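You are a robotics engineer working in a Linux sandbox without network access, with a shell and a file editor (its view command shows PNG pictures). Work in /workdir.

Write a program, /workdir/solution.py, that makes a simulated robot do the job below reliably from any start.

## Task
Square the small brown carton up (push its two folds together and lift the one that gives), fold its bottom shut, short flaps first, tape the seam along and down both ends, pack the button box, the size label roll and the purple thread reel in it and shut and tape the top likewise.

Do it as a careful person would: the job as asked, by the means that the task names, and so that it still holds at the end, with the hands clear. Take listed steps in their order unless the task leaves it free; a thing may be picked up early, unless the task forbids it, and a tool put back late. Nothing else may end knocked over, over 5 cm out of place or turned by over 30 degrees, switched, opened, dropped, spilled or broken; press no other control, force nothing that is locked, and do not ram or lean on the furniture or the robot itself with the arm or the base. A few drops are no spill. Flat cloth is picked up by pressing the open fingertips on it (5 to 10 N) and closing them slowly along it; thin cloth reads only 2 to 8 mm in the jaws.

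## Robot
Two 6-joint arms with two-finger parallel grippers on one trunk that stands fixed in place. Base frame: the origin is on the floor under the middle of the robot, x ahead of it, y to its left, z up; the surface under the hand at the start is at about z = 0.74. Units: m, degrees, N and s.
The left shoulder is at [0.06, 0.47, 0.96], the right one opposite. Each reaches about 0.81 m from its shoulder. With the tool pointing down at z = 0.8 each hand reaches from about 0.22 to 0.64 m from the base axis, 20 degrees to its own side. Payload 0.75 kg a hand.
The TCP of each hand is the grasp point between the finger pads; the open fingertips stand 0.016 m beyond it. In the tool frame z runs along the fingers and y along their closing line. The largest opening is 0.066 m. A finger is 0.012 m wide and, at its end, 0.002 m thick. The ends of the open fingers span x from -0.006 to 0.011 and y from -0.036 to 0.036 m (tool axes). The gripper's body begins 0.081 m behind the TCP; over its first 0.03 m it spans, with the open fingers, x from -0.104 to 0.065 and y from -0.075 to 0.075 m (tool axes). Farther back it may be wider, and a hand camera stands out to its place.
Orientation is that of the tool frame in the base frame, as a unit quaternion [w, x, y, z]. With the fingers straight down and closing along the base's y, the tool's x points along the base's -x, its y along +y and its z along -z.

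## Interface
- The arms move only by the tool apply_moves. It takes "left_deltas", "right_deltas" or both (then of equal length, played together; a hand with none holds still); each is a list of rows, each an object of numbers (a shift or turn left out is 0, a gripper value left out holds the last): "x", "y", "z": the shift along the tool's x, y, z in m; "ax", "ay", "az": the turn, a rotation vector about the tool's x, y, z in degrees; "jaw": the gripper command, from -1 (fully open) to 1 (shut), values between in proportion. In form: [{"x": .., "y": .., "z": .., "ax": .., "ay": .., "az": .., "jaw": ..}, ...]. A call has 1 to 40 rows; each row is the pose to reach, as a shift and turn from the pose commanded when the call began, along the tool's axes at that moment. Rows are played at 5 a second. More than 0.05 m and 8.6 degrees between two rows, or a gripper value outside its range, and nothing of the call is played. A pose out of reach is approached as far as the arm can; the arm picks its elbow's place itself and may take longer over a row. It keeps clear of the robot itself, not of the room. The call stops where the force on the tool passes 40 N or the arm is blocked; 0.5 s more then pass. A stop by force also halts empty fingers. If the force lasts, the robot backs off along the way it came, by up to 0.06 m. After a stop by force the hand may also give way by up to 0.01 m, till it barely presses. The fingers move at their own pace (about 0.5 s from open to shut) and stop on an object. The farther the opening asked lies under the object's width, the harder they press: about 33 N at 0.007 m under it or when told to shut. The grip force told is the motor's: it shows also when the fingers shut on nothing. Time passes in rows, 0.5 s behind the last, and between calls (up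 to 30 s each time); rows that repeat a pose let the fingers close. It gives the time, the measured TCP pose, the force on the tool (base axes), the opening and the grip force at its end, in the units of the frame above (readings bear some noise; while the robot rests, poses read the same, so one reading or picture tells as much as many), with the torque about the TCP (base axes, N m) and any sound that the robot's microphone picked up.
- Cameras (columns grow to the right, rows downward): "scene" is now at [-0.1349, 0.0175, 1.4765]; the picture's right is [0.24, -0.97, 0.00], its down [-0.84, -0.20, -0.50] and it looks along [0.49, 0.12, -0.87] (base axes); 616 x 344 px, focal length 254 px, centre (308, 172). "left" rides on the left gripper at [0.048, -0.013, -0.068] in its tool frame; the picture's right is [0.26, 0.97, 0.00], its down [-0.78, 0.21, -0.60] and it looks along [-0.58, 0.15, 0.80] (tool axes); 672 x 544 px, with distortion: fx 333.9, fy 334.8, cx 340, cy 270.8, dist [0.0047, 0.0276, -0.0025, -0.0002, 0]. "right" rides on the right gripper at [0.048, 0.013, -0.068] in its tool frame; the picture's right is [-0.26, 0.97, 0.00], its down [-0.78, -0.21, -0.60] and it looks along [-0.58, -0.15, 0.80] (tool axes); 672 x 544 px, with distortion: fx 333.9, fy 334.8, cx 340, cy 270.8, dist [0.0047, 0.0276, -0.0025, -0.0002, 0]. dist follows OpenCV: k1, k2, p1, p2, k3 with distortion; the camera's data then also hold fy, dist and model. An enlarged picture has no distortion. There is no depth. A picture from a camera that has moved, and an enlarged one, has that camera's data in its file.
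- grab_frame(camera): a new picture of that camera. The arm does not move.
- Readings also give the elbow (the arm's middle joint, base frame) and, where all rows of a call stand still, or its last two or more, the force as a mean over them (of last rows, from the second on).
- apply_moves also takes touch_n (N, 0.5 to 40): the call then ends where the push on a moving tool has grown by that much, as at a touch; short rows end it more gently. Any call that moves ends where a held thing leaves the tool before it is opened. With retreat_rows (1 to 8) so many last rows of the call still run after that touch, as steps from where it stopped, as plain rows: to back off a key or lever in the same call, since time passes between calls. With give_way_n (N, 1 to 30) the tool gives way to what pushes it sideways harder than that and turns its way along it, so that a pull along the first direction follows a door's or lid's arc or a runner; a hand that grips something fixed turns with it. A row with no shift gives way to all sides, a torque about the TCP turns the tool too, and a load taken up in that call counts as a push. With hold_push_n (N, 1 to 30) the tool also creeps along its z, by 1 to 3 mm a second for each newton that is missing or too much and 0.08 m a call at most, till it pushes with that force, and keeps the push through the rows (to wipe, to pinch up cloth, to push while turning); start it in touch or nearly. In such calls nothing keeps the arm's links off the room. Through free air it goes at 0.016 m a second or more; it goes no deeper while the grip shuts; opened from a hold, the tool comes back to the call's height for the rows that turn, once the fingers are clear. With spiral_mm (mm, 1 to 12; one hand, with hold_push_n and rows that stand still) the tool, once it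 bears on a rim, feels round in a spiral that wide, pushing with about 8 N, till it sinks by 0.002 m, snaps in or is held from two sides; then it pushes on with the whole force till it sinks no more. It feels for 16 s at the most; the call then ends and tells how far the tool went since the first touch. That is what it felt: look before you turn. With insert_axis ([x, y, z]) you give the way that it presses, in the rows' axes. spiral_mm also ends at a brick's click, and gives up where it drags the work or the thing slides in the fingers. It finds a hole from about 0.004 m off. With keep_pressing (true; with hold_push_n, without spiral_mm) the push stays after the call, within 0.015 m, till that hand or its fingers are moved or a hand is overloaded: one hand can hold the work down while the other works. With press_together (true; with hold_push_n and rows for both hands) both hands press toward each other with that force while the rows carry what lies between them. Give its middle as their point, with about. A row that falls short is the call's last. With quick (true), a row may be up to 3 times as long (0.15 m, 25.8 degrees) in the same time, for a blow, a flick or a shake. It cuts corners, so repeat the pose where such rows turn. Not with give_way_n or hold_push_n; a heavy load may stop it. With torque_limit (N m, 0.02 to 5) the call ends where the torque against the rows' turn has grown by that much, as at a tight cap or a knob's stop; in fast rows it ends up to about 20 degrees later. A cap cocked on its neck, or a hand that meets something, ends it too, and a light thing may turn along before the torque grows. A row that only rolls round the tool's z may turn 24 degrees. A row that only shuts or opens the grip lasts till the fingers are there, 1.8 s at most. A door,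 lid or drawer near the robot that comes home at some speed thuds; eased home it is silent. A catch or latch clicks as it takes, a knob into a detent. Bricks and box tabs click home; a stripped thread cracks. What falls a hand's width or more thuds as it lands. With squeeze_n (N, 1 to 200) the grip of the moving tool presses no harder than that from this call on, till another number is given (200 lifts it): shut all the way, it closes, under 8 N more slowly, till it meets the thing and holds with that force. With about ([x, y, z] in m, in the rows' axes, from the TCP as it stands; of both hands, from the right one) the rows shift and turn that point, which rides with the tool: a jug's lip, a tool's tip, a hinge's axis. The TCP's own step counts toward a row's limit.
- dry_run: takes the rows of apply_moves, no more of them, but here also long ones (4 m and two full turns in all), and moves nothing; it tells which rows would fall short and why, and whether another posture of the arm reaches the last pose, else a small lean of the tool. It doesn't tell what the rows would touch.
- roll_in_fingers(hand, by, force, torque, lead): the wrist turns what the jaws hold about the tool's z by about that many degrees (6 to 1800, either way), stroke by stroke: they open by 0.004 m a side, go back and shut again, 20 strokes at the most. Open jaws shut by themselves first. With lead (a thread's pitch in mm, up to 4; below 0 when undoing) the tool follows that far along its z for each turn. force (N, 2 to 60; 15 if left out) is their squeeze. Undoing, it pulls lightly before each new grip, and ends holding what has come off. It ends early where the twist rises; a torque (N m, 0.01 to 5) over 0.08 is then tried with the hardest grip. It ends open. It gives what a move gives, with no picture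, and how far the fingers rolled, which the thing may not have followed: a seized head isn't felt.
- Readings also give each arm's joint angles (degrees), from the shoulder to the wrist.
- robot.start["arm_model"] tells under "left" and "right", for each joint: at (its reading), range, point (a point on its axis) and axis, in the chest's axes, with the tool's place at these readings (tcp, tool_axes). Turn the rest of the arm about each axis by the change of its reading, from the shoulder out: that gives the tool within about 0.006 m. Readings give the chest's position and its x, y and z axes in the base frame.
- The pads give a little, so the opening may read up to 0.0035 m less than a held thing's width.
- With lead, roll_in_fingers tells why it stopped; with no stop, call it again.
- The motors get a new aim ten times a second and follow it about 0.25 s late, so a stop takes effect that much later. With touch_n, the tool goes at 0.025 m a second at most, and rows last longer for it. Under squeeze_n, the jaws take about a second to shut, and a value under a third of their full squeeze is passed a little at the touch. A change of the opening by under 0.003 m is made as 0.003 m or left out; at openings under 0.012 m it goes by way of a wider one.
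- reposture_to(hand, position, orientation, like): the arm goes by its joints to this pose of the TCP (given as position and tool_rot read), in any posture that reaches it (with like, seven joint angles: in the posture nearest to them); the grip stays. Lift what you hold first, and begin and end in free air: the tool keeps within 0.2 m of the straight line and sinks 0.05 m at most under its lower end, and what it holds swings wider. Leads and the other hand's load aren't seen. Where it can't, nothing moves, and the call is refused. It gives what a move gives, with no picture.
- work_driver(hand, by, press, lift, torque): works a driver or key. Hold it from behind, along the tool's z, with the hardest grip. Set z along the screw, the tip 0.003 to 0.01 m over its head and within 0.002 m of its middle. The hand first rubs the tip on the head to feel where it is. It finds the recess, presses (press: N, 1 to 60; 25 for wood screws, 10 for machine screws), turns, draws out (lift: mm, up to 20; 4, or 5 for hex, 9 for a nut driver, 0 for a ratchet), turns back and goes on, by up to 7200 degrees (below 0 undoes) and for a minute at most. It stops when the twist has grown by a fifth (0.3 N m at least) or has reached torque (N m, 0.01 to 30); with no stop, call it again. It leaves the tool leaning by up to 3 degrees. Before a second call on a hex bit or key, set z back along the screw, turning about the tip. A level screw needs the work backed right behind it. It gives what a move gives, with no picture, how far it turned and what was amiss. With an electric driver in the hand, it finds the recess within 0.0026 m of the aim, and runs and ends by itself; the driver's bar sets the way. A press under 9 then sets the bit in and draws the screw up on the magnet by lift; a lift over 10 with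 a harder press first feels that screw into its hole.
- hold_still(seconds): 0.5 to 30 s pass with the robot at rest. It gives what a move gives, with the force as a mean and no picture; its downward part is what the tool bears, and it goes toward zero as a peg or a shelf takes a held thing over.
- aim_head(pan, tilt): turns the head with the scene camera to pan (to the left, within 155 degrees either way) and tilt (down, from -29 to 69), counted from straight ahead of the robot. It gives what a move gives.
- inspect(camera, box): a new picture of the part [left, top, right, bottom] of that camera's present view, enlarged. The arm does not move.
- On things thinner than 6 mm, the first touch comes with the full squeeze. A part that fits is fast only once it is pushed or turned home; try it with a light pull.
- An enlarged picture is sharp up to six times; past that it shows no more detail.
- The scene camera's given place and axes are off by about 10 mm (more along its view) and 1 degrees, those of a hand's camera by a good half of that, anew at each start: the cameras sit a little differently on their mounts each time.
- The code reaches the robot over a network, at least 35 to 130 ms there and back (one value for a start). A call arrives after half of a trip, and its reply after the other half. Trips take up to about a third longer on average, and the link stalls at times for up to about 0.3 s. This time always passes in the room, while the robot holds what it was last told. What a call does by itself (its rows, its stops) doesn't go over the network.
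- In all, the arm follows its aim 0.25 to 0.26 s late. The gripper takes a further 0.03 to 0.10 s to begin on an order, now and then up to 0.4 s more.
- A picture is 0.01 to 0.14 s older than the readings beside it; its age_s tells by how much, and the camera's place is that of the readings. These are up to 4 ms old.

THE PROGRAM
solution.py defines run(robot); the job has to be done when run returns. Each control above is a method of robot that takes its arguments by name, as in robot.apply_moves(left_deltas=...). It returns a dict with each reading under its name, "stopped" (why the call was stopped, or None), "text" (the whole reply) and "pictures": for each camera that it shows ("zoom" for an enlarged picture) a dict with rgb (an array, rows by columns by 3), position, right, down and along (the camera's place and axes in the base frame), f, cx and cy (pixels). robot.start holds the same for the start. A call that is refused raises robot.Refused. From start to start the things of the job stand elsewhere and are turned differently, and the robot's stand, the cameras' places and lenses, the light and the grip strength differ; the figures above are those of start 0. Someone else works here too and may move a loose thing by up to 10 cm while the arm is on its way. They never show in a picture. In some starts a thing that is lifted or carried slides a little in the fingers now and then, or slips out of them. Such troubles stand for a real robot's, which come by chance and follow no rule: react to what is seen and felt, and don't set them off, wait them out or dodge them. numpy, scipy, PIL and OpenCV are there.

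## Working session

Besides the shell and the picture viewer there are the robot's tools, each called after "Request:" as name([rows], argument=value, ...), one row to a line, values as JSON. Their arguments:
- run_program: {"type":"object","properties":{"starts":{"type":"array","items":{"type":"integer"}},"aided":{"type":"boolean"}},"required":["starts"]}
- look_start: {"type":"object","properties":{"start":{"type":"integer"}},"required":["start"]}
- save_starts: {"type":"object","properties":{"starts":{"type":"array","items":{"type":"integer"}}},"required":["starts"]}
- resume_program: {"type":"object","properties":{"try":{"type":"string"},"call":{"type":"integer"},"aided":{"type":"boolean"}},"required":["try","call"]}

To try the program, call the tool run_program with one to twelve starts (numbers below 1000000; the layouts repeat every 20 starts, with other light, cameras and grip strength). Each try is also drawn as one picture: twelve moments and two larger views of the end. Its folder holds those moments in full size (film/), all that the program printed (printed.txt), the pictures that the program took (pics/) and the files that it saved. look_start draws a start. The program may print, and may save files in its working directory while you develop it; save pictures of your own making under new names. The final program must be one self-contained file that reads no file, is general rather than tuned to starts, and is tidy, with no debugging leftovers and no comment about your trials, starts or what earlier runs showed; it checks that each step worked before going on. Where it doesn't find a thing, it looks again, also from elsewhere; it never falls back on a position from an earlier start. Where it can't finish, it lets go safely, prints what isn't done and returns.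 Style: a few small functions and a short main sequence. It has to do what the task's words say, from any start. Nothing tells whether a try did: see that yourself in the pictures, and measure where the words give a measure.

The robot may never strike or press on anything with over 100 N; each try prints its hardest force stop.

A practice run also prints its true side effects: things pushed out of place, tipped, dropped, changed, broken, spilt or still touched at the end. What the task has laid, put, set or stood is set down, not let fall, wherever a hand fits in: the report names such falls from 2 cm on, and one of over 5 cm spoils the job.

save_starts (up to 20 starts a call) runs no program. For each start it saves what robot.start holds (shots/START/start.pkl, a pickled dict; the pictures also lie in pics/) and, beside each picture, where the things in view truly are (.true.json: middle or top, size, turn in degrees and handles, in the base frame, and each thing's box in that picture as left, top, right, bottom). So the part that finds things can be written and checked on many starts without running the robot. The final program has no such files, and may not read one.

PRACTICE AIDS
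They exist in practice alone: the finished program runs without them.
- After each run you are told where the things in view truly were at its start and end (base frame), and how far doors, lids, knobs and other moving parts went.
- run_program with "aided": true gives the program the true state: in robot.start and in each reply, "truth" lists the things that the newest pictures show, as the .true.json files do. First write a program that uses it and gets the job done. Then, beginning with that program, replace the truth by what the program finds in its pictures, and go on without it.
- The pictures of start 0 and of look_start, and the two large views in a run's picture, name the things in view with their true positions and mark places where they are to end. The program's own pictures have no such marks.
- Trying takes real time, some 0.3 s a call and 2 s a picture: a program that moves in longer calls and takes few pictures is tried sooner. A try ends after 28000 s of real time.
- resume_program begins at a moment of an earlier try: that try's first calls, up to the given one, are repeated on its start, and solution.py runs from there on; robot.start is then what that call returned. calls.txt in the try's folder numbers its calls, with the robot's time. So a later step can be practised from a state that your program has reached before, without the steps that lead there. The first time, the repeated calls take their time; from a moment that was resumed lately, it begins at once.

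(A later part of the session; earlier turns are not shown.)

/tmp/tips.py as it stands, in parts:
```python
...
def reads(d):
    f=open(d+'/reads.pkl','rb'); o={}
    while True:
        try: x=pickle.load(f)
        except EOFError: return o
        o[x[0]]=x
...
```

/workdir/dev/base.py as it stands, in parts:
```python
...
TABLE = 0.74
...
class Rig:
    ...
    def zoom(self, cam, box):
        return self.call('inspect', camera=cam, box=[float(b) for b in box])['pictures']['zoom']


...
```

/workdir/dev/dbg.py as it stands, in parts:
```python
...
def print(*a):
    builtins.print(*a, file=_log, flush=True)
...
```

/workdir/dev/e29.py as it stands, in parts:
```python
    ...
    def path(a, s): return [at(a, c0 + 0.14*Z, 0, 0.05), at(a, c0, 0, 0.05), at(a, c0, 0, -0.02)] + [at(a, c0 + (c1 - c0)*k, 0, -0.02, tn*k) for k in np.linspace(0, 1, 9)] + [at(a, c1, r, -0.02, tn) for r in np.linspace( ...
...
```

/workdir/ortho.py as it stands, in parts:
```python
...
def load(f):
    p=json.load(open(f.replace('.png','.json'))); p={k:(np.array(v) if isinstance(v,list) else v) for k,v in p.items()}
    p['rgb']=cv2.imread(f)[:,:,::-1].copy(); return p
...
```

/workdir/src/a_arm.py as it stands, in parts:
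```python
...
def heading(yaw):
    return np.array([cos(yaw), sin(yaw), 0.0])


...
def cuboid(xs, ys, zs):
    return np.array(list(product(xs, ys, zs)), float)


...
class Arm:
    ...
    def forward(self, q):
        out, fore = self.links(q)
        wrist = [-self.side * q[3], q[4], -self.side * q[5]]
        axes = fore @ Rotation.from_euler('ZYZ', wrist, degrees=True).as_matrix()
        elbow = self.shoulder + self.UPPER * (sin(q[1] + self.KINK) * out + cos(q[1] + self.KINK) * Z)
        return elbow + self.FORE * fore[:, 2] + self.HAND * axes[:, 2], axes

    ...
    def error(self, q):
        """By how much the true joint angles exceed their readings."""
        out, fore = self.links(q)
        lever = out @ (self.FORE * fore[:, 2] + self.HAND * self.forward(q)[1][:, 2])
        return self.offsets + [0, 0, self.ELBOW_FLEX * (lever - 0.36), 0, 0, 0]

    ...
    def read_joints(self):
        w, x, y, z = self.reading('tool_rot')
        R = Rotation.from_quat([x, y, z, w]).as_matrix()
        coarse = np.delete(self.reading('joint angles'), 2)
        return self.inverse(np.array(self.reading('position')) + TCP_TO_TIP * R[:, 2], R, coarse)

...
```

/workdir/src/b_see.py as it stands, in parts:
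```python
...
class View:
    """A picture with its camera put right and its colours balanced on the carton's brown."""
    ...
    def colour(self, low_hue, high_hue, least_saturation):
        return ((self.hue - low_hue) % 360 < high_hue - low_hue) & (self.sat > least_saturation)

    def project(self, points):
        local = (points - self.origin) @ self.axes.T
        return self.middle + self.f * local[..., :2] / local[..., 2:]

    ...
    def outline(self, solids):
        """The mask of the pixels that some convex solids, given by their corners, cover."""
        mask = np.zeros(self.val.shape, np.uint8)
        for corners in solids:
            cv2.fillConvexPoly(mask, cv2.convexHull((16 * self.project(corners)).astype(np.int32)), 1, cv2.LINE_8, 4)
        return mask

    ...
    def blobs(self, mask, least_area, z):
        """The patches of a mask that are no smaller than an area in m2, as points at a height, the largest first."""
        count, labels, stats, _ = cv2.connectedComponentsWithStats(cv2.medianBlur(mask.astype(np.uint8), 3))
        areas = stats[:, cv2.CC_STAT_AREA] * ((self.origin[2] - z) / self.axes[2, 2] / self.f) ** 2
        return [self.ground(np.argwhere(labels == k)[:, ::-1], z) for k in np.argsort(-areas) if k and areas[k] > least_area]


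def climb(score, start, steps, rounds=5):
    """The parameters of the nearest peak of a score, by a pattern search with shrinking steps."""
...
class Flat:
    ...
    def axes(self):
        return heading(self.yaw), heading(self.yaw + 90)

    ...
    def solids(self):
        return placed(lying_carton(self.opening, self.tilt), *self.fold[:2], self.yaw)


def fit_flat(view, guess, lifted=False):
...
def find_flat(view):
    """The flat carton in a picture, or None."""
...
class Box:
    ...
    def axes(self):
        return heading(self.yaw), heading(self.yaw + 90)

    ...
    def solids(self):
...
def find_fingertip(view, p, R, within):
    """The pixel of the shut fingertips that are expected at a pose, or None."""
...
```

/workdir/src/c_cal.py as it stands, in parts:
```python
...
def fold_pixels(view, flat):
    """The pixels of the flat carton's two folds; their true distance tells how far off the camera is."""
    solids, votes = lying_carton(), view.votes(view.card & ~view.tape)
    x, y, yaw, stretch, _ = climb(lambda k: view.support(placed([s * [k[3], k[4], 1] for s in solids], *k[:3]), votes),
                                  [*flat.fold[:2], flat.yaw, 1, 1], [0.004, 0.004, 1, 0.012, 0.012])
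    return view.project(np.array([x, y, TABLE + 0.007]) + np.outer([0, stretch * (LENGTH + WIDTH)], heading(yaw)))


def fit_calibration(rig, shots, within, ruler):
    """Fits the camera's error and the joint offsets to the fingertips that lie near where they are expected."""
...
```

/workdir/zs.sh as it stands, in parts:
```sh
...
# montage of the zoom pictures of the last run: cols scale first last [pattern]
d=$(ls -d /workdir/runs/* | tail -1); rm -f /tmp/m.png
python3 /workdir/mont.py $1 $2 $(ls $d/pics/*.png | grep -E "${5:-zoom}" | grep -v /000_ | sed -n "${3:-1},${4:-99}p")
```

```bash
cd /workdir && for f in e25 e26 e27 e28 e29; do echo "#### $f"; cat dev/$f.py; done; ls runs/048_start3 runs/048_start3/pics; nproc
```

```text
#### e25

def run(robot):
    g = resumed(robot)
    P = [0.42, -0.18, 0.9]; snap(g, P, 0.3)
    m, u, v = tube(g); top = m[2] + 0.05; c = m + 0.05*Z
    g.move(g.L, g.L.p - 0.025*Z, step=0.004); show(g, 'bars', arms='l'); carton(g.last)
    off = -0.013*u + 0.013*v + 0.015*Z
    def go(tag, *pts, **kw):
        g.play({g.R: [gunpose(c + s*u + z*Z + off, u, ph) for s, z, ph in pts]}, step=0.004, **kw); show(g, tag, arms='r'); snap(g, P, 0.2); roller(g, m, u, top)
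    go('touch', (0.112, -0.05, 95))
    go('press', (0.092, -0.05, 95))
    go('up', (0.092, -0.01, 95))
    go('corner', (0.092, 0.005, 93), (0.08, 0.01, 90), (0.07, 0.003, 85))
    go('top', (0.01, 0.003, 70))
    g.look('left')
    go('lift', (0.01, 0.05, 70)); snap(g, P, 0.1)
    flush(g)
#### e26

def run(robot):
    g = resumed(robot)
    P = [0.38, -0.17, 0.9]; snap(g, P, 0.3)
    g.move(g.L, g.L.p - 0.025*Z, step=0.004); show(g, 'bars', arms='l'); carton(g.last)
    G = rot(Z, 10); H = np.array([0.526, -0.456, 0.769]) + G @ [-0.0935, -0.018, 0]
    R0 = G @ TF[1]; p0 = H + G @ [0.048, 0, -0.006]
    g.move(g.R, jaw=-1); jgo(g, g.R, p0 + 0.14*Z, R0, 1); g.move(g.R, p0 + 0.04*Z, step=0.01); settle(g, g.R, p0, step=0.01); show(g, 'at', q=True, arms='r'); snap(g, p0, 0.2)
    g.move(g.R, jaw=1); g.move(g.R, g.R.p + 0.25*Z, step=0.015); show(g, 'up', q=True, arms='r')
    m, u, v = tube(g); top = m[2] + 0.05; c = m + 0.05*Z
    jgo(g, g.R, *gunpose(c + 0.135*u + 0.08*Z, u, 80, TF), 1); show(g, 'turned', q=True, arms='r')
    off = np.zeros(3)
    def go(tag, *pts, **kw):
        m, u1, v1 = tube(g); c = m + 0.05*Z
        g.play({g.R: [gunpose(c + s*u1 + z*Z + off, u, ph, TF) for s, z, ph in pts]}, step=0.005, **kw); show(g, tag, arms='r'); snap(g, P, 0.25); return roller2(g, m, u1, top)
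    Q = go('beside', (0.135, -0.05, 92)); off = c + 0.135*u - 0.05*Z - Q; print(off)
    go('press', (0.098, -0.05, 95))
    go('up', (0.098, -0.01, 95))
    go('corner', (0.098, 0.012, 93), (0.08, 0.012, 90), (0.06, 0.003, 85))
    go('top', (0.01, 0.003, 75))
    g.move(g.L, g.L.p + 0.075*v + 0.01*Z, step=0.005); show(g, 'side', arms='l')
    go('top', (-0.05, 0.003, 70))
    go('top', (-0.11, 0.003, 65))
    go('over', (-0.135, 0.003, 60))
    go('down', (-0.125, -0.03, 55))
    go('down', (-0.11, -0.055, 55))
    go('tilt', (-0.11, -0.055, 70))
    go('tilt', (-0.11, -0.055, 82))
    go('away', (-0.15, -0.045, 82))
    go('away', (-0.16, 0.03, 82))
    flush(g)
#### e27

def run(robot):
    g = resumed(robot)
    P = [0.38, -0.17, 0.9]; snap(g, P, 0.3)
    m, u, v = tube(g); top = m[2] + 0.05
    off = np.array([-0.0055, -0.021, 0.0127])
    def go(tag, *pts, step=0.005, **kw):
        m, u1, v1 = tube(g); c = m + 0.05*Z
        g.play({g.R: [gunpose(c + s*u1 + z*Z + off, u, ph, TF) for s, z, ph in pts]}, step=step, **kw); show(g, tag, arms='r'); snap(g, P, 0.25); return roller2(g, m, u1, top)
    go('relax', (0.032, 0.003, 72))
    g.move(g.L, g.L.pos + 0.015*Z, step=0.005); show(g, 'lift', arms='l'); snap(g, P, 0.25)
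    m, u, v = tube(g)
    RL = g.L.R; tl = tcp(m - 0.04*u + 0.047*v + 0.053*Z, RL)
    g.move(g.L, jaw=-1); settle(g, g.L, tl + 0.015*Z, 2, step=0.01); show(g, 'side', arms='l'); snap(g, P, 0.25)
    g.move(g.L, g.L.p - 0.05*Z, step=0.005); show(g, 'hold', arms='l'); snap(g, P, 0.25)
    go('top', (-0.05, 0.003, 70))
    go('top', (-0.10, 0.003, 60))
    go('over', (-0.125, 0.003, 50), step=0.003)
    go('down', (-0.115, -0.03, 45), step=0.003)
    go('down', (-0.10, -0.055, 45), step=0.003)
    go('tilt', (-0.105, -0.055, 58), turn=2)
    go('tilt', (-0.105, -0.055, 70), turn=2)
    go('tilt', (-0.11, -0.055, 82), turn=2)
    go('away', (-0.15, -0.045, 82))
    go('away', (-0.16, 0.03, 82))
    g.move(g.R, g.R.p + [0, -0.15, 0.03]); snap(g, P, 0.2)
    flush(g)
#### e28

def run(robot):
    g = resumed(robot)
    P = [0.36, -0.17, 0.88]; snap(g, P, 0.3)
    m, u, v = tube(g); top = m[2] + 0.05; u = rot(Z, -8) @ X; c = m + 0.05*Z
    off = np.array([-0.0085, -0.018, 0.0127])
    def go(tag, *pts, step=0.005, **kw):
        g.play({g.R: [gunpose(c + s*u + z*Z + off, u, ph, TF) for s, z, ph in pts]}, step=step, **kw); show(g, tag); snap(g, P, 0.2); m, u1, v1 = tube(g); return roller2(g, m, u1, top)
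    go('edge', (-0.102, 0.003, 40), step=0.003)
    g.move(g.L, g.L.pos + 0.02*Z, step=0.005); RL = g.L.R; tl = tcp(m + 0.035*u - 0.01*v + 0.053*Z, RL)
    g.move(g.L, g.L.p + 0.07*u); settle(g, g.L, tl + 0.015*Z, 1, step=0.01); g.move(g.L, g.L.p - 0.06*Z, step=0.005); show(g, 'hold', arms='l')
    go('over', (-0.108, -0.005, 38), step=0.003)
    go('corner', (-0.104, -0.016, 36), (-0.088, -0.022, 35), step=0.003)
    go('down', (-0.082, -0.035, 35))
    go('down', (-0.082, -0.055, 35))
    go('off', (-0.112, -0.055, 35))
    go('on', (-0.115, -0.08, 45))
    go('tilt', (-0.115, -0.08, 58), turn=2)
    go('tilt', (-0.118, -0.08, 70), turn=2)
    go('away', (-0.15, -0.06, 62), (-0.16, 0.05, 62))
    g.move(g.R, g.R.p + [0.15, -0.2, 0.03]); show(g, 'aside', arms='r'); g.move(g.L, g.L.pos + 0.06*Z, step=0.01); g.move(g.L, g.L.p + [0, 0.15, 0.03]); snap(g, P, 0.2)
    G = rot(Z, 10); H = np.array([0.526, -0.456, 0.769]) + G @ [-0.0935, -0.018, 0]
    R0 = G @ TF[1]; p0 = H + G @ [0.048, 0, -0.006]
    jgo(g, g.R, p0 + 0.25*Z, R0, 1); g.move(g.R, p0 + 0.05*Z, step=0.015); show(g, 'above', arms='r', q=True); snap(g, p0, 0.25); gunlog(g)
    g.move(g.R, p0 + 0.0*Z, step=0.005); show(g, 'down', arms='r'); gunlog(g); g.play({g.R: [(None, None, j) for j in np.linspace(0.3, -1, 6)]}); g.move(g.R, g.R.p + 0.15*Z, step=0.015); gunlog(g)
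    m, u, v = tube(g); g.move(g.R, g.R.p + 0.1*Z)
    R = lean(u, 5, -np.cross(Z, -u)); R = R if R[:, 0] @ u > 0 else R @ rot(Z, 180)
    jgo(g, g.R, m + 0.15*u + 0.12*Z, R); g.move(g.R, g.R.p - 0.04*Z); g.look('right'); g.move(g.R, g.R.p + 0.04*Z)
    flush(g)
#### e29

def run(robot):
    g = resumed(robot)
    P = [0.38, -0.17, 0.86]; snap(g, P, 0.3)
    m, u, v = tube(g); S = {g.L: 1, g.R: -1}
    c0 = m - 0.024*Z; d = unit(0.0968*u - 0.068*v); yaw0 = np.degrees(np.arctan2(d[1], d[0]))
    def at(a, c, roll, gap, turn=0, pitch=33):
        n = S[a]*unit(u - v); b = pitch*cd(roll)
        R = frame(cd(b)*n - sd(b)*Z, np.cross(n, Z)); R = R if R[2, 0] < 0 else R @ rot(Z, 180)
        M = rot(Z, turn) @ rot(u - v, roll)
        return tcp(c + M @ (-S[a]*(0.1183 + gap)*d + (0.033 - 0.006*abs(sd(b)))*n), M @ R), M @ R, -1
    c1 = np.array([0.40, -0.12, 0.96]); tn = -85 - yaw0; c2 = np.array([0.43, -0.15, 0.8155])
    def path(a, s): return [at(a, c0 + 0.14*Z, 0, 0.05), at(a, c0, 0, 0.05), at(a, c0, 0, -0.02)] + [at(a, c0 + (c1 - c0)*k, 0, -0.02, tn*k) for k in np.linspace(0, 1, 9)] + [at(a, c1, r, -0.02, tn) for r in np.linspace(0, 180*s, 19)] + [at(a, c2, 180*s, 0.05, tn)]
    for s in (1, -1):
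        for a in S: print(s, a.name, branch(a, path(a, s)))
    s = SIGN
    for a in S:
        b = branch(a, path(a, s))
        p, R, _ = at(a, c0, 0, 0.035); g.move(a, jaw=-1); jgo(g, a, p + 0.13*Z, R, b); settle(g, a, p, 1, step=0.015)
    off = {a: a.p - at(a, c0, 0, 0.035)[0] for a in S}
    def go(tag, *pts, **kw):
        g.play({a: [(at(a, *x)[0] + off[a], at(a, *x)[1]) for x in pts] for a in S}, **kw); show(g, tag, q=True); snap(g, P, 0.3)
    go('squeeze', (c0, 0, -0.018), step=0.004)
    go('lift', (c0 + 0.09*Z, 0, -0.018), (c1, 0, -0.018, tn), step=0.01)
    go('roll', *[(c1, r, -0.018, tn) for r in np.linspace(0, 90*s, 19)])
    go('roll', *[(c1, r, -0.018, tn) for r in np.linspace(90*s, 180*s, 19)])
    go('down', (c2 + 0.09*Z, 180*s, -0.018, tn), (c2 - 0.004*Z, 180*s, -0.018, tn), step=0.006)
    go('free', (c2, 180*s, 0.04, tn), step=0.005)
    g.play({a: [(a.p + 0.14*Z, None, 1)] for a in S}); snap(g, P, 0.3)
    flush(g)
SIGN = 1
runs/048_start3:
calls.txt
film
film.png
log.txt
pics
printed.txt
reads.pkl
solution.py
state.txt

runs/048_start3/pics:
000_left.json
000_left.png
000_right.json
000_right.png
000_scene.json
000_scene.png
003_scene.json
003_scene.png
004_zoom.json
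004_zoom.png
005_zoom.json
005_zoom.png
006_zoom.json
006_zoom.png
007_zoom.json
007_zoom.png
012_zoom.json
012_zoom.png
014_zoom.json
014_zoom.png
016_zoom.json
016_zoom.png
019_zoom.json
019_zoom.png
021_zoom.json
021_zoom.png
023_zoom.json
023_zoom.png
026_zoom.json
026_zoom.png
027_left.json
027_left.png
028_right.json
028_right.png
2
```

```bash
cd /workdir && cat dev/e31.py | head -40; cat ortho.py; cat runs/048_start3/calls.txt | head -40; python3 - <<'E'
import pickle
f=open('runs/048_start3/reads.pkl','rb')
L=[]
while True:
    try: L.append(pickle.load(f))
    except EOFError: break
print(len(L)); n,r,T=L[8]
print(r.keys())
for k,v in T.items(): print(k,v)
E
```

```text
def rows_to(a, poses):
    return [dict(zip(('x', 'y', 'z', 'ax', 'ay', 'az'), map(float, (*(a.R.T @ (p - a.p)), *turn_between(a.R, R))))) for p, R in poses]
def box_about(pic, P, half, asp=0.56):
    u, v = project(pic, P); w = pic['f'] * half / ((np.asarray(P) - pic['position']) @ pic['along'])
    return [int(max(0, u - w)), int(max(0, v - w * asp)), int(min(616, u + w)), int(min(344, v + w * asp))]
def run(robot):
    g = Rig(robot)
    g.call('aim_head', pan=-15, tilt=52)
    g.play({g.L: [(np.array([0.28, 0.36, 1.05]), DOWN, 1)], g.R: [(np.array([0.28, -0.52, 1.05]), DOWN, 1)]}, step=0.045)
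    pic = g.look('scene'); c, u, v = cpose(g)
    g.zoom('scene', box_about(pic, [0.43, c[1] - 0.06, 0.76], 0.52))
    g.zoom('scene', box_about(pic, c + 0.06*u, 0.26))
    g.zoom('scene', box_about(pic, c + [0.04, 0.22, 0.02], 0.18, 1.0))
    g.zoom('scene', box_about(pic, c + [0.08, -0.36, 0.02], 0.18, 1.0))
    def pose(s, P, pitch, yaw, up=True):
        h = rot(Z, yaw) @ X; R = frame(cd(pitch)*h - sd(pitch)*Z, np.cross(h, Z))
        R = R if (R[:, 0] @ (sd(pitch)*h + cd(pitch)*Z) < 0) == up else R @ rot(Z, 180)
        return tcp(np.array(P), R), R
    y = np.clip(c[1] - 0.03, -0.15, -0.05); x = c[0]
    plan = [((x, y + 0.06, 0.80), 45, -90, (x, y - 0.06, 0.80), 45, 90),
            ((x, y + 0.06, 0.92), 45, -90, (x, y - 0.06, 0.92), 45, 90),
            ((x + 0.07, y + 0.12, 0.80), 45, -90, (x + 0.07, y - 0.12, 0.80), 45, 90),
            ((x - 0.06, y + 0.12, 0.80), 45, -90, (x - 0.06, y - 0.12, 0.80), 45, 90),
            ((x, y + 0.03, 0.88), 24, -90, (x, y - 0.08, 0.88), 85, 90),
            ((x, y + 0.06, 0.86), 60, -50, (x, y - 0.06, 0.86), 65, 30),
            ((x, y + 0.06, 0.80), 45, -90, (x, y - 0.06, 0.80), 45, 90)]
    for k, q in enumerate(plan):
        (pl, RL), (pr, RR) = pose(1, *q[:3]), pose(-1, *q[3:])
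        if k == 0:
            jgo(g, g.L, pl + 0.12*Z, RL, 1); jgo(g, g.R, pr + 0.12*Z, RR, 1)
        g.play({g.L: [(pl, RL)], g.R: [(pr, RR)]}); show(g, 'cal', q=True)
        g.zoom('scene', box_about(pic, (pl + pr)/2, 0.2))
    g.look('left'); g.look('right')
    g.play({a: [(a.p + 0.15*Z,)] for a in (g.L, g.R)})
    if abs(c[0] - 0.347) < 0.002:
        u, v = -Y, X
        for y in (-0.12, -0.24):
          for kind in ('v', 'u'):
            for lam in (24, 31, 38):
import json,numpy as np,cv2,sys
def load(f):
    p=json.load(open(f.replace('.png','.json'))); p={k:(np.array(v) if isinstance(v,list) else v) for k,v in p.items()}
    p['rgb']=cv2.imread(f)[:,:,::-1].copy(); return p
def proj(p,P):
    d=P-p['position']; z=d@p['along']; x=d@p['right']/z; y=d@p['down']/z
    if 'dist' in p and p['dist'] is not None:
        k1,k2,p1,p2,k3=p['dist']; r=x*x+y*y; s=1+k1*r+k2*r*r+k3*r**3
        x,y=x*s+2*p1*x*y+p2*(r+2*x*x),y*s+p1*(r+2*y*y)+2*p2*x*y
    return p['cx']+p['f']*x,p['cy']+p.get('fy',p['f'])*y
def ortho(p,x0,x1,y0,y1,z,res=0.0005,grid=0.02):
    xs=np.arange(x1,x0,-res);ys=np.arange(y1,y0,-res)
    P=np.stack(np.broadcast_arrays(xs[:,None],ys[None],z),-1)
    u,v=proj(p,P); im=cv2.remap(p['rgb'],u.astype('f4'),v.astype('f4'),cv2.INTER_CUBIC)
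    if grid:
        for x in np.arange(np.ceil(x0/grid)*grid,x1,grid):
            r=int((x1-x)/res); im[r:r+1,::3]=(255,255,0); cv2.putText(im,'%.2f'%x,(0,r),0,0.35,(255,255,255))
        for y in np.arange(np.ceil(y0/grid)*grid,y1,grid):
            c=int((y1-y)/res); im[::3,c:c+1]=(255,255,0); cv2.putText(im,'%.2f'%y,(c-15,10),0,0.35,(255,255,255))
    return im
1 1.2 s aim_head
2 3.4 s apply_moves
3 3.5 s grab_frame
4 3.6 s inspect
5 3.7 s inspect
6 3.8 s inspect
7 3.9 s inspect
8 8.2 s apply_moves
9 13.0 s apply_moves
10 14.4 s apply_moves
11 14.4 s inspect
12 15.8 s apply_moves
13 15.9 s inspect
14 17.6 s apply_moves
15 17.7 s inspect
16 19.3 s apply_moves
17 19.4 s inspect
18 21.1 s apply_moves
19 21.2 s inspect
20 23.6 s apply_moves
21 23.6 s inspect
22 26.0 s apply_moves
23 26.1 s inspect
24 26.2 s grab_frame
25 26.3 s grab_frame
26 27.8 s apply_moves
27 27.9 s dry_run
28 28.0 s dry_run
29 28.0 s dry_run
30 28.1 s dry_run
31 28.2 s dry_run
32 28.2 s dry_run
33 28.3 s dry_run
34 28.4 s dry_run
35 28.4 s dry_run
36 28.5 s dry_run
37 28.5 s dry_run
38 28.6 s dry_run
39 28.7 s dry_run
40 28.7 s dry_run
27
dict_keys(['stopped', 'text', 'clock', 'left_position', 'left_tool_rot', 'left_ft_force', 'left_ft_torque', 'left_width', 'left_gripper_force', 'left_joint angles', 'left_elbow', 'right_position', 'right_tool_rot', 'right_ft_force', 'right_ft_torque', 'right_width', 'right_gripper_force', 'right_joint angles', 'right_elbow', "left joints allow a turn about the tool's z of", 'chest position', 'chest axes', 'head pan, tilt', 'truth'])
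c {'name': 'small brown carton', 'centre': [0.347, -0.129, 0.742], 'size': [0.19, 0.096, 0.004], 'yaw': -100.0, 'tilt': 0, 'foot_top_z': [0.74, 0.743]}
button box {'name': 'button box', 'centre': [0.437, 0.13, 0.756], 'size': [0.075, 0.048, 0.032], 'yaw': 27.0, 'tilt': 0, 'foot_top_z': [0.74, 0.772]}
c inside {'name': 'small brown carton inside', 'top': [0.306, -0.122, 0.808], 'size': [0.178, 0.118], 'yaw': -100.0}
size label roll {'name': 'size label roll', 'centre': [0.311, 0.056, 0.755], 'size': [0.05, 0.05, 0.03], 'yaw': 44.0, 'tilt': 0, 'foot_top_z': [0.74, 0.77]}
purple thread reel {'name': 'purple thread reel', 'centre': [0.454, 0.02, 0.769], 'size': [0.044, 0.044, 0.058], 'yaw': 68.0, 'tilt': 0, 'foot_top_z': [0.74, 0.798]}
tension spring {'name': 'tension spring', 'centre': [0.505, 0.26, 0.757], 'size': [0.015, 0.015, 0.018], 'yaw': -90.0, 'tilt': 0, 'foot_top_z': [0.748, 0.766]}
eyelet bar {'name': 'eyelet bar', 'centre': [0.362, 0.44, 0.75], 'size': [0.19, 0.012, 0.02], 'yaw': -88.0, 'tilt': 0, 'foot_top_z': [0.74, 0.76]}
green thumb knob {'name': 'green thumb knob', 'centre': [0.349, 0.21, 0.757], 'size': [0.026, 0.024, 0.018], 'yaw': -90.0, 'tilt': 0, 'foot_top_z': [0.748, 0.766]}
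red tape gun {'name': 'red tape gun', 'centre': [0.461, -0.479, 0.769], 'size': [0.307, 0.125, 0.058], 'yaw': 11.0, 'tilt': 0, 'foot_top_z': [0.74, 0.798], 'handles': [[0.372, -0.514, 0.769]]}
blue thumb knob {'name': 'blue thumb knob', 'centre': [0.401, 0.21, 0.757], 'size': [0.026, 0.024, 0.018], 'yaw': -90.0, 'tilt': 0, 'foot_top_z': [0.748, 0.766]}
spring peg board {'name': 'spring peg board', 'centre': [0.427, 0.235, 0.747], 'size': [0.092, 0.2, 0.015], 'yaw': -90.0, 'tilt': 0, 'foot_top_z': [0.74, 0.755]}
yellow thumb knob {'name': 'yellow thumb knob', 'centre': [0.453, 0.21, 0.757], 'size': [0.026, 0.024, 0.018], 'yaw': -90.0, 'tilt': 0, 'foot_top_z': [0.748, 0.766]}
yellow t-shirt {'name': 'yellow t-shirt', 'centre': [0.436, -0.707, 0.763], 'corners': [[0.338, -0.784, 0.754], [0.492, -0.806, 0.763], [0.541, -0.714, 0.742], [0.396, -0.594, 0.745]], 'top_z': 0.8, 'own_corners': [[0.347, -0.727, 0.742], [0.417, -0.786, 0.755], [0.492, -0.795, 0.751], [0.401, -0.606, 0.741]], 'lies_open': 0.24, 'neck': [0.543, -0.74, 0.754]}
```

```bash
mkdir -p /workdir/t && cd /workdir && cat > lib.py <<'E'
"""offline helpers: loads src/*.py as one module"""
import glob, json, pickle, numpy as np, cv2, types, sys
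def source(extra=()):
    return '\n'.join(open(f).read() for f in sorted(glob.glob('/workdir/src/*.py')) + list(extra))
def module(extra=()):
    m = types.ModuleType('sol'); sys.modules['sol'] = m
    open('/tmp/sol_cat.py', 'w').write(source(extra))
    exec(compile(source(extra), '/tmp/sol_cat.py', 'exec'), m.__dict__); return m
def load(f):
    p = json.load(open(f.replace('.png', '.json'))); p['rgb'] = cv2.imread(f)[:, :, ::-1].copy(); return p
def reads(run):
    f = open(run + '/reads.pkl', 'rb'); L = {}
    while True:
        try: x = pickle.load(f)
        except EOFError: return L
        L[x[0]] = x[1:]
def draw(view, solids, colour=(0, 255, 0), im=None):
    im = np.ascontiguousarray(np.asarray(view.picture['rgb'])[:, :, ::-1]) if im is None else im
    for s in solids: cv2.polylines(im, [cv2.convexHull((16 * view.project(s)).astype(np.int32))], True, colour, 1, cv2.LINE_AA, 4)
    return im
def grid(ims, cols, scale=1.0, out='/tmp/m.png'):
    ims = [cv2.resize(i, None, fx=scale, fy=scale, interpolation=cv2.INTER_AREA) for i in ims]
    h = max(i.shape[0] for i in ims); w = max(i.shape[1] for i in ims)
    W = np.zeros((h * ((len(ims) + cols - 1) // cols), w * cols, 3), np.uint8)
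    for k, i in enumerate(ims): W[k // cols * h:k // cols * h + i.shape[0], k % cols * w:k % cols * w + i.shape[1]] = i
    cv2.imwrite(out, W)
np.set_printoptions(suppress=True, linewidth=200, precision=4)
E
cat > t/cal048.py <<'E'
import sys; sys.path.insert(0, '/workdir')
from lib import *; import time
S = module(); globals().update({k: v for k, v in vars(S).items() if not k.startswith('__')})
ims = []
for st in (3, 7, 12, 0, 17):
    run = '/workdir/runs/048_start%d' % st; Rd = reads(run); zs = sorted(glob.glob(run + '/pics/*zoom.png'))
    calls = [int(l.split()[0]) for l in open(run + '/calls.txt') if 'inspect' in l]
    class Rb: start = Rd[0][0]
    rig = Rig(Rb); t0 = time.time()
    view = View(load(zs[0]), rig.camera_error, rig.colour_gain)
    for points in view.blobs(view.colour(20, 44, 0.28) & (view.val > 0.3), 0.03, TABLE)[:3]:
        columns, rows = np.round(view.project(points)).astype(int).T
        rig.colour_gain = CARD_COLOUR / np.median(view.rgb[rows, columns], axis=0)
        flat = find_flat(View(view.picture, rig.camera_error, rig.colour_gain))
        if flat: break
    T = Rd[8][1]['c']; tf = np.array(T['centre']) - 0.095 * heading(T['yaw'])
    print(st, 'gain', rig.colour_gain, 'flat err', 1000 * (flat.fold - tf)[:2], flat.yaw - T['yaw'], time.time() - t0)
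    view = View(load(zs[1]), rig.camera_error, rig.colour_gain)
    f2 = fit_flat(view, flat); ruler = (view, fold_pixels(view, f2)); shots = []
    ims.append(draw(view, f2.solids()))
    for z, n in zip(zs[4:11], calls[4:11]):
        v = View(load(z), rig.camera_error, rig.colour_gain); rig.last = Rd[n - 1][0]
        shots += [(v, a, a.read_joints()) for a in (rig.left, rig.right)]
    for within in (0.06, 0.012):
        ag = fit_calibration(rig, shots, within, ruler)
        f2 = fit_flat(view, flat)
        print('  ', ag.count(rig.left), ag.count(rig.right), 'cam', 1000 * rig.camera_error[:3], np.degrees(rig.camera_error[3:]), 'L', rig.left.offsets, 'R', rig.right.offsets)
        print('     flat err', 1000 * (f2.fold - tf)[:2], f2.yaw - T['yaw'], time.time() - t0)
    for v, a, q in shots[0:8:4]:
        im = None
        for v2, a, q in shots:
            if v2 is v:
                p, R = a.forward(q + a.error(q)); im = draw(v, [p + FINGERS @ R.T], im=im)
        ims.append(im)
grid(ims, 3, 0.8)
E
python3 t/cal048.py
```

```text
3 gain [1.0881 1.0529 1.0216] flat err [-14.1955 -13.6048] 0.3133544921875 0.0885004997253418
   6 6 cam [-0.0762  7.5068 -2.7877] [ 0.2912 -0.777   0.5357] L [-0.8187 -0.0841  0.7961 -0.4231 -0.125   0.    ] R [-0.8753 -0.1947  0.5964  0.8903 -1.4537  0.    ]
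     flat err [1.8045 2.8952] 0.6883544921875 1.6746549606323242
   6 6 cam [-1.0508  7.4994 -1.38  ] [ 0.2724 -0.5825  0.53  ] L [-0.6219 -0.1424  0.9105 -0.8185  0.0741  0.    ] R [-0.9175 -0.0103  0.7507  0.7482 -1.3914  0.    ]
     flat err [0.3045 2.3952] -0.1866455078125 2.4399712085723877
7 gain [1.1333 1.1021 1.0766] flat err [6.6164 7.6283] -0.9245147705078125 0.0869760513305664
   6 6 cam [14.4159 -1.737  -7.7743] [-0.5892  0.4771  0.0779] L [ 0.8651  0.0324  0.5361 -2.4406 -1.2468  0.    ] R [-0.0451 -0.0619  0.5689 -2.3782 -1.1443  0.    ]
     flat err [ 5.1164 -1.8717] -0.6745147705078125 2.0558767318725586
   6 6 cam [12.6324 -1.389  -8.525 ] [-0.6959  0.3926  0.225 ] L [ 0.9063 -0.0354  0.5823 -3.159  -1.2446  0.    ] R [-0.0142 -0.0643  0.5801 -2.4805 -1.3052  0.    ]
     flat err [ 4.6164 -1.3717] -0.6745147705078125 3.0471322536468506
12 gain [1.0913 1.1922 1.2473] flat err [-9.0307 -6.5725] -1.3309326171875 0.061205148696899414
   5 6 cam [ 13.1612   6.7641 -10.0775] [-0.4809 -0.3201  1.0145] L [ 0.5976  0.1662  0.6119 -3.558  -1.8002  0.    ] R [ 0.6262 -0.1999  0.2635 -1.5514 -2.6212  0.    ]
     flat err [7.4693 5.4275] 0.2940673828125 1.2251622676849365
   5 6 cam [12.1423  6.5592 -4.891 ] [-0.1082 -0.2027  0.6642] L [ 0.4263  0.7703 -0.2754 -4.6059 -1.1545  0.    ] R [ 0.6677 -0.1677  0.3049 -1.8475 -2.5971  0.    ]
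     flat err [6.4693 5.9275] -0.3309326171875 2.1082074642181396
0 gain [1.2675 1.2122 1.1846] flat err [29.0569 -3.0111] -0.8402557373046875 0.06013894081115723
   6 6 cam [  3.1054  -0.8027 -18.7087] [-0.4108  1.112  -0.0006] L [ 0.5623 -0.1607  1.0025 -2.3097 -0.2525  0.    ] R [-1.2129 -0.3389  0.3285  1.029   1.1964  0.    ]
     flat err [-3.4431 -1.0111] -0.8402557373046875 1.5126993656158447
   6 6 cam [  2.697    1.3248 -18.4548] [-0.4803  1.1767  0.0417] L [ 0.4894 -0.2055  1.1636 -2.9594 -0.0654  0.    ] R [-1.0217 -0.3252  0.2837  1.1354  1.2982  0.    ]
     flat err [-3.9431  0.4889] -0.9652557373046875 2.3070931434631348
17 gain [1.0369 1.0672 1.0827] flat err [26.5179  2.3528] -1.5659942626953125 0.07525110244750977
   6 6 cam [  1.6727  -0.2856 -11.7637] [-0.6587  0.5634  0.2991] L [-0.8496 -0.1014 -0.1469 -0.1438  0.8608  0.    ] R [-0.333  -0.0433  0.2584 -0.7867 -1.1861  0.    ]
     flat err [6.0179 0.3528] -1.0659942626953125 1.4328691959381104
   6 6 cam [ -2.6484  -0.6172 -12.7375] [-0.5536  0.4772  0.4565] L [-0.7922 -0.2758 -0.0454 -1.847   1.2327  0.    ] R [ 0.0247  0.133   0.1086 -1.1604 -1.1341  0.    ]
     flat err [1.5179 3.8528] -0.5659942626953125 2.2254273891448975
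```

View /tmp/m.png

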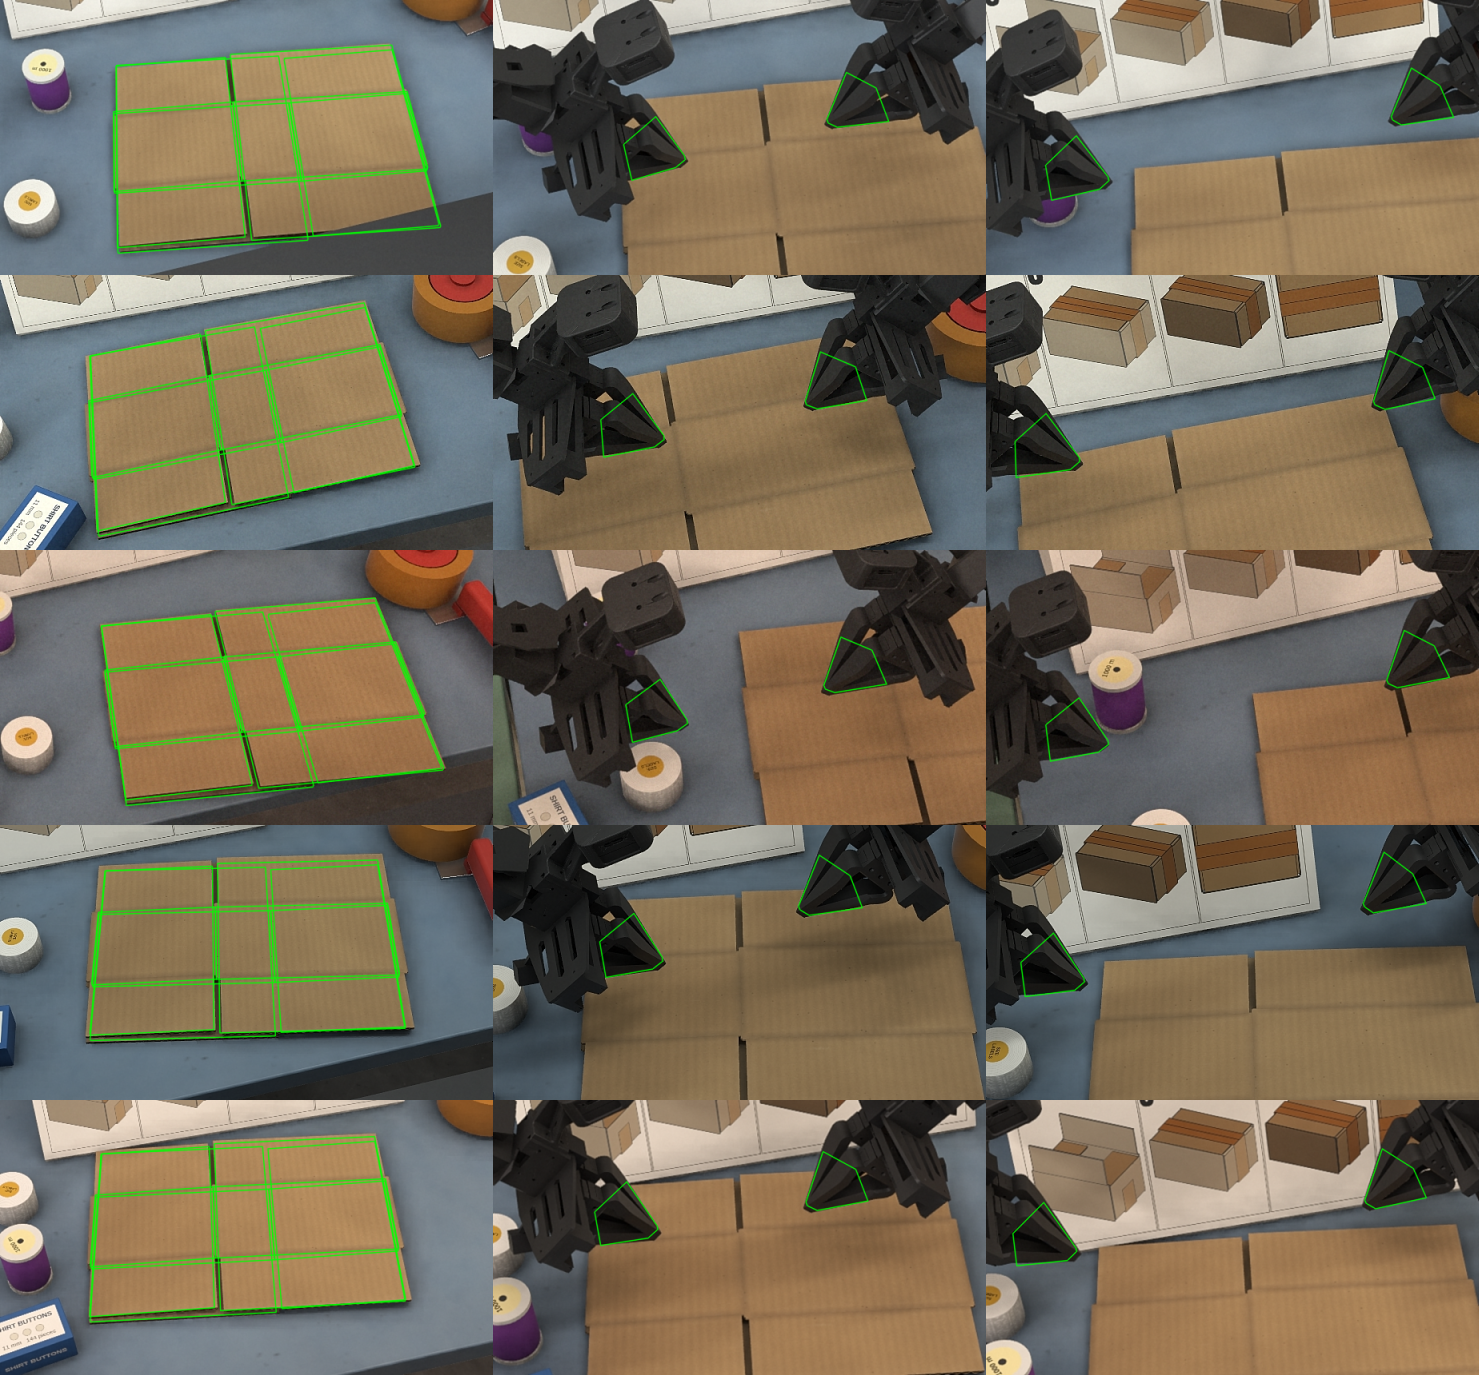

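```bash
cd /workdir && cat >> t/cal048.py <<'E'
ims = []
for v, a, q in shots[:12]:
    p, R = a.forward(q + a.error(q)); px = find_fingertip(v, p, R, 0.012)
    c = v.project(p); x, y = np.round(c).astype(int); K = 4; H = 36
    im = cv2.copyMakeBorder(np.ascontiguousarray(v.picture['rgb'][:, :, ::-1]), H, H, H, H, 0)[y:y + 2 * H, x:x + 2 * H]
    im = cv2.resize((255 * (im / 255) ** 0.7).astype(np.uint8), None, fx=K, fy=K, interpolation=cv2.INTER_CUBIC)
    off = (px - c) if px is not None else 0
    pts = (v.project(p + FINGERS @ R.T) + off - [x - H, y - H] + 0.5) * K - 0.5
    cv2.polylines(im, [cv2.convexHull((16 * pts).astype(np.int32))], True, (0, 255, 0), 1, cv2.LINE_AA, 4)
    cv2.putText(im, str(np.round(off, 1)), (3, 12), 0, 0.4, (255, 255, 255)); ims.append(im)
grid(ims, 4)
E
python3 t/cal048.py >/dev/null
```

```text
(no output)
```

View /tmp/m.png

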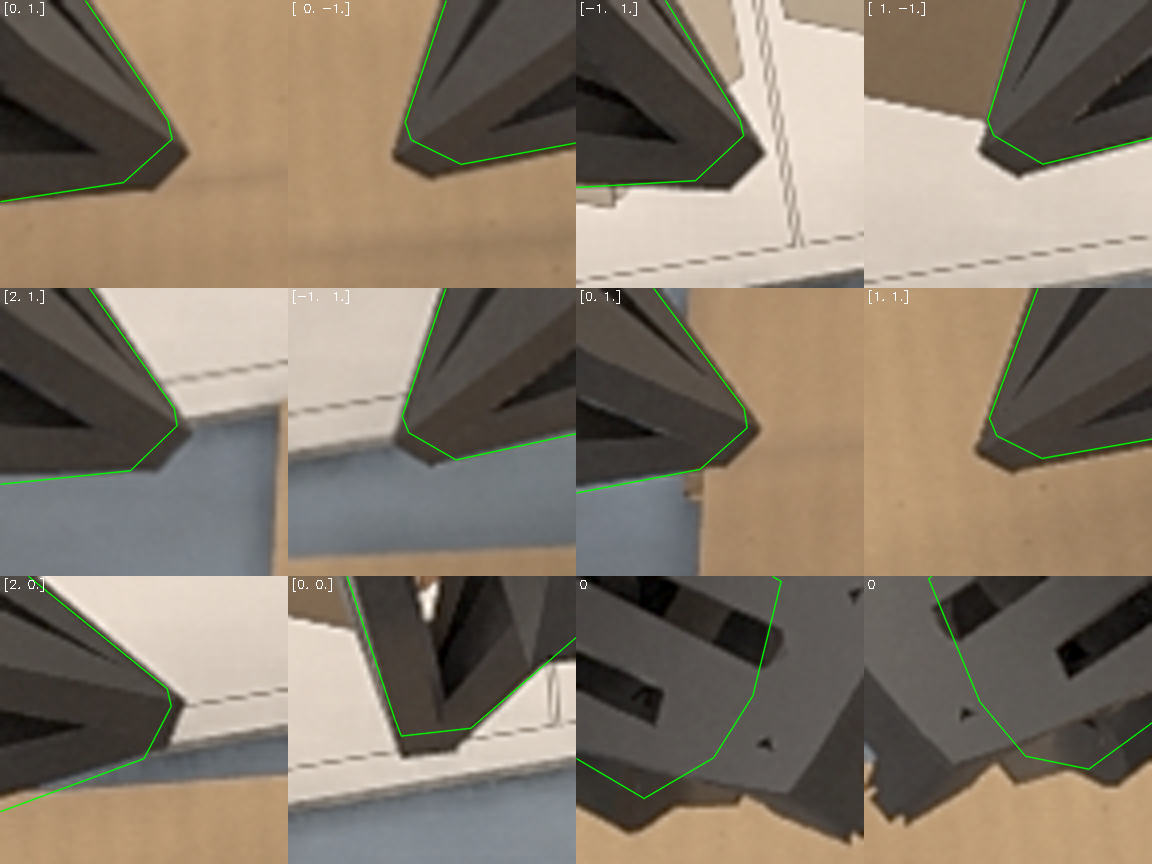

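```bash
cd /workdir && cat > t/wedge.py <<'E'
import sys; sys.path.insert(0, '/workdir')
src = open('/workdir/t/cal048.py').read().split("grid(ims, 3, 0.8)")[0].replace("    for v, a, q in shots[0:8:4]:", "    ALL += [(v, *a.forward(q + a.error(q))) for v, a, q in shots]\n    for v, a, q in []:")
ALL = []; exec(src)
ALL = [(v, p, R) for v, p, R in ALL if find_fingertip(v, p, R, 0.012) is not None]
def match(k, v, p, R):
    F = np.vstack([cuboid((-k[0], k[0]), (-k[1], k[1]), (0,)), cuboid((-k[2], k[4]), (-k[3], k[3]), (-0.04,))])
    scale = v.f / ((p - v.origin) @ v.axes[2]); size, pad = int(0.022 * scale), int(0.008 * scale)
    e = v.project(p); x, y = np.round(e).astype(int)
    w = v.outline([p + F @ R.T])[y - size:y + size + 1, x - size:x + size + 1] > 0
    disc = np.hypot(*np.mgrid[-size:size + 1, -size:size + 1]) <= size
    dark = np.pad(np.float32(2 * np.clip((0.42 - v.val) / 0.16, 0, 1) * (v.sat < 0.45) - 1), pad)
    m = cv2.matchTemplate(dark[y - size:y + size + 2 * pad + 1, x - size:x + size + 2 * pad + 1], np.float32(disc * (2.0 * w - 1)) / disc.sum(), cv2.TM_CCORR)
    return m.max()
sc = lambda k: np.median([match(k, *x) for x in ALL]) + np.mean([match(k, *x) for x in ALL])
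k0 = [0.006, 0.002, 0.02, 0.018, 0.02]; print(sc(k0))
k = climb(sc, k0, [0.001, 0.001, 0.002, 0.002, 0.002], 3); print(k, sc(k), np.sort([match(k, *x) for x in ALL]))
E
python3 t/wedge.py | tail -6
```

```text
     flat err [-3.9431  0.4889] -0.9652557373046875 2.3473825454711914
17 gain [1.0369 1.0672 1.0827] flat err [26.5179  2.3528] -1.5659942626953125 0.08998632431030273
   6 6 cam [  1.6727  -0.2856 -11.7637] [-0.6587  0.5634  0.2991] L [-0.8496 -0.1014 -0.1469 -0.1438  0.8608  0.    ] R [-0.333  -0.0433  0.2584 -0.7867 -1.1861  0.    ]
     flat err [6.0179 0.3528] -1.0659942626953125 1.4379725456237793
   6 6 cam [ -2.6484  -0.6172 -12.7375] [-0.5536  0.4772  0.4565] L [-0.7922 -0.2758 -0.0454 -1.847   1.2327  0.    ] R [ 0.0247  0.133   0.1086 -1.1604 -1.1341  0.    ]
     flat err [1.5179 3.8528] -0.5659942626953125 2.1750996112823486Traceback (most recent call last):
  File "/workdir/t/wedge.py", line 15, in <module>
    k0 = [0.006, 0.002, 0.02, 0.018, 0.02]; print(sc(k0))
                                                  ~~^^^^
  File "/workdir/t/wedge.py", line 14, in <lambda>
    sc = lambda k: np.median([match(k, *x) for x in ALL]) + np.mean([match(k, *x) for x in ALL])
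                              ~~~~~^^^^^^^
  File "/workdir/t/wedge.py", line 12, in match
    m = cv2.matchTemplate(dark[y - size:y + size + 2 * pad + 1, x - size:x + size + 2 * pad + 1], np.float32(disc * (2.0 * w - 1)) / disc.sum(), cv2.TM_CCORR)
cv2.error: OpenCV(4.12.0) /io/opencv/modules/imgproc/src/templmatch.cpp:1168: error: (-215:Assertion failed) (depth == CV_8U || depth == CV_32F) && type == _templ.type() && _img.dims() <= 2 in function 'matchTemplate'
```

```bash
cd /workdir && sed -i 's|np.float32(disc \* (2.0 \* w - 1)) / disc.sum()|np.float32(disc * (2.0 * w - 1) / disc.sum())|' t/wedge.py && python3 t/wedge.py | tail -4
```

```text
1.8623443
[ 0.004  -0.001   0.021   0.014   0.0205] 1.9144306 [0.2981 0.7055 0.7852 0.8271 0.8498 0.8607 0.8774 0.8823 0.901  0.9184 0.9223 0.9254 0.9379 0.9381 0.9411 0.948  0.949  0.9542 0.9581 0.9588 0.9603 0.9609 0.9625 0.9658 0.9699 0.9703 0.971  0.972
 0.9723 0.9725 0.9735 0.9739 0.974  0.974  0.9742 0.9746 0.9747 0.9748 0.9784 0.9785 0.9788 0.979  0.9797 0.9803 0.9804 0.9805 0.9805 0.9811 0.9811 0.9811 0.9814 0.9819 0.9819 0.9841 0.9843 0.9846
 0.9849 0.9852 0.9853 0.986  0.9863]
```

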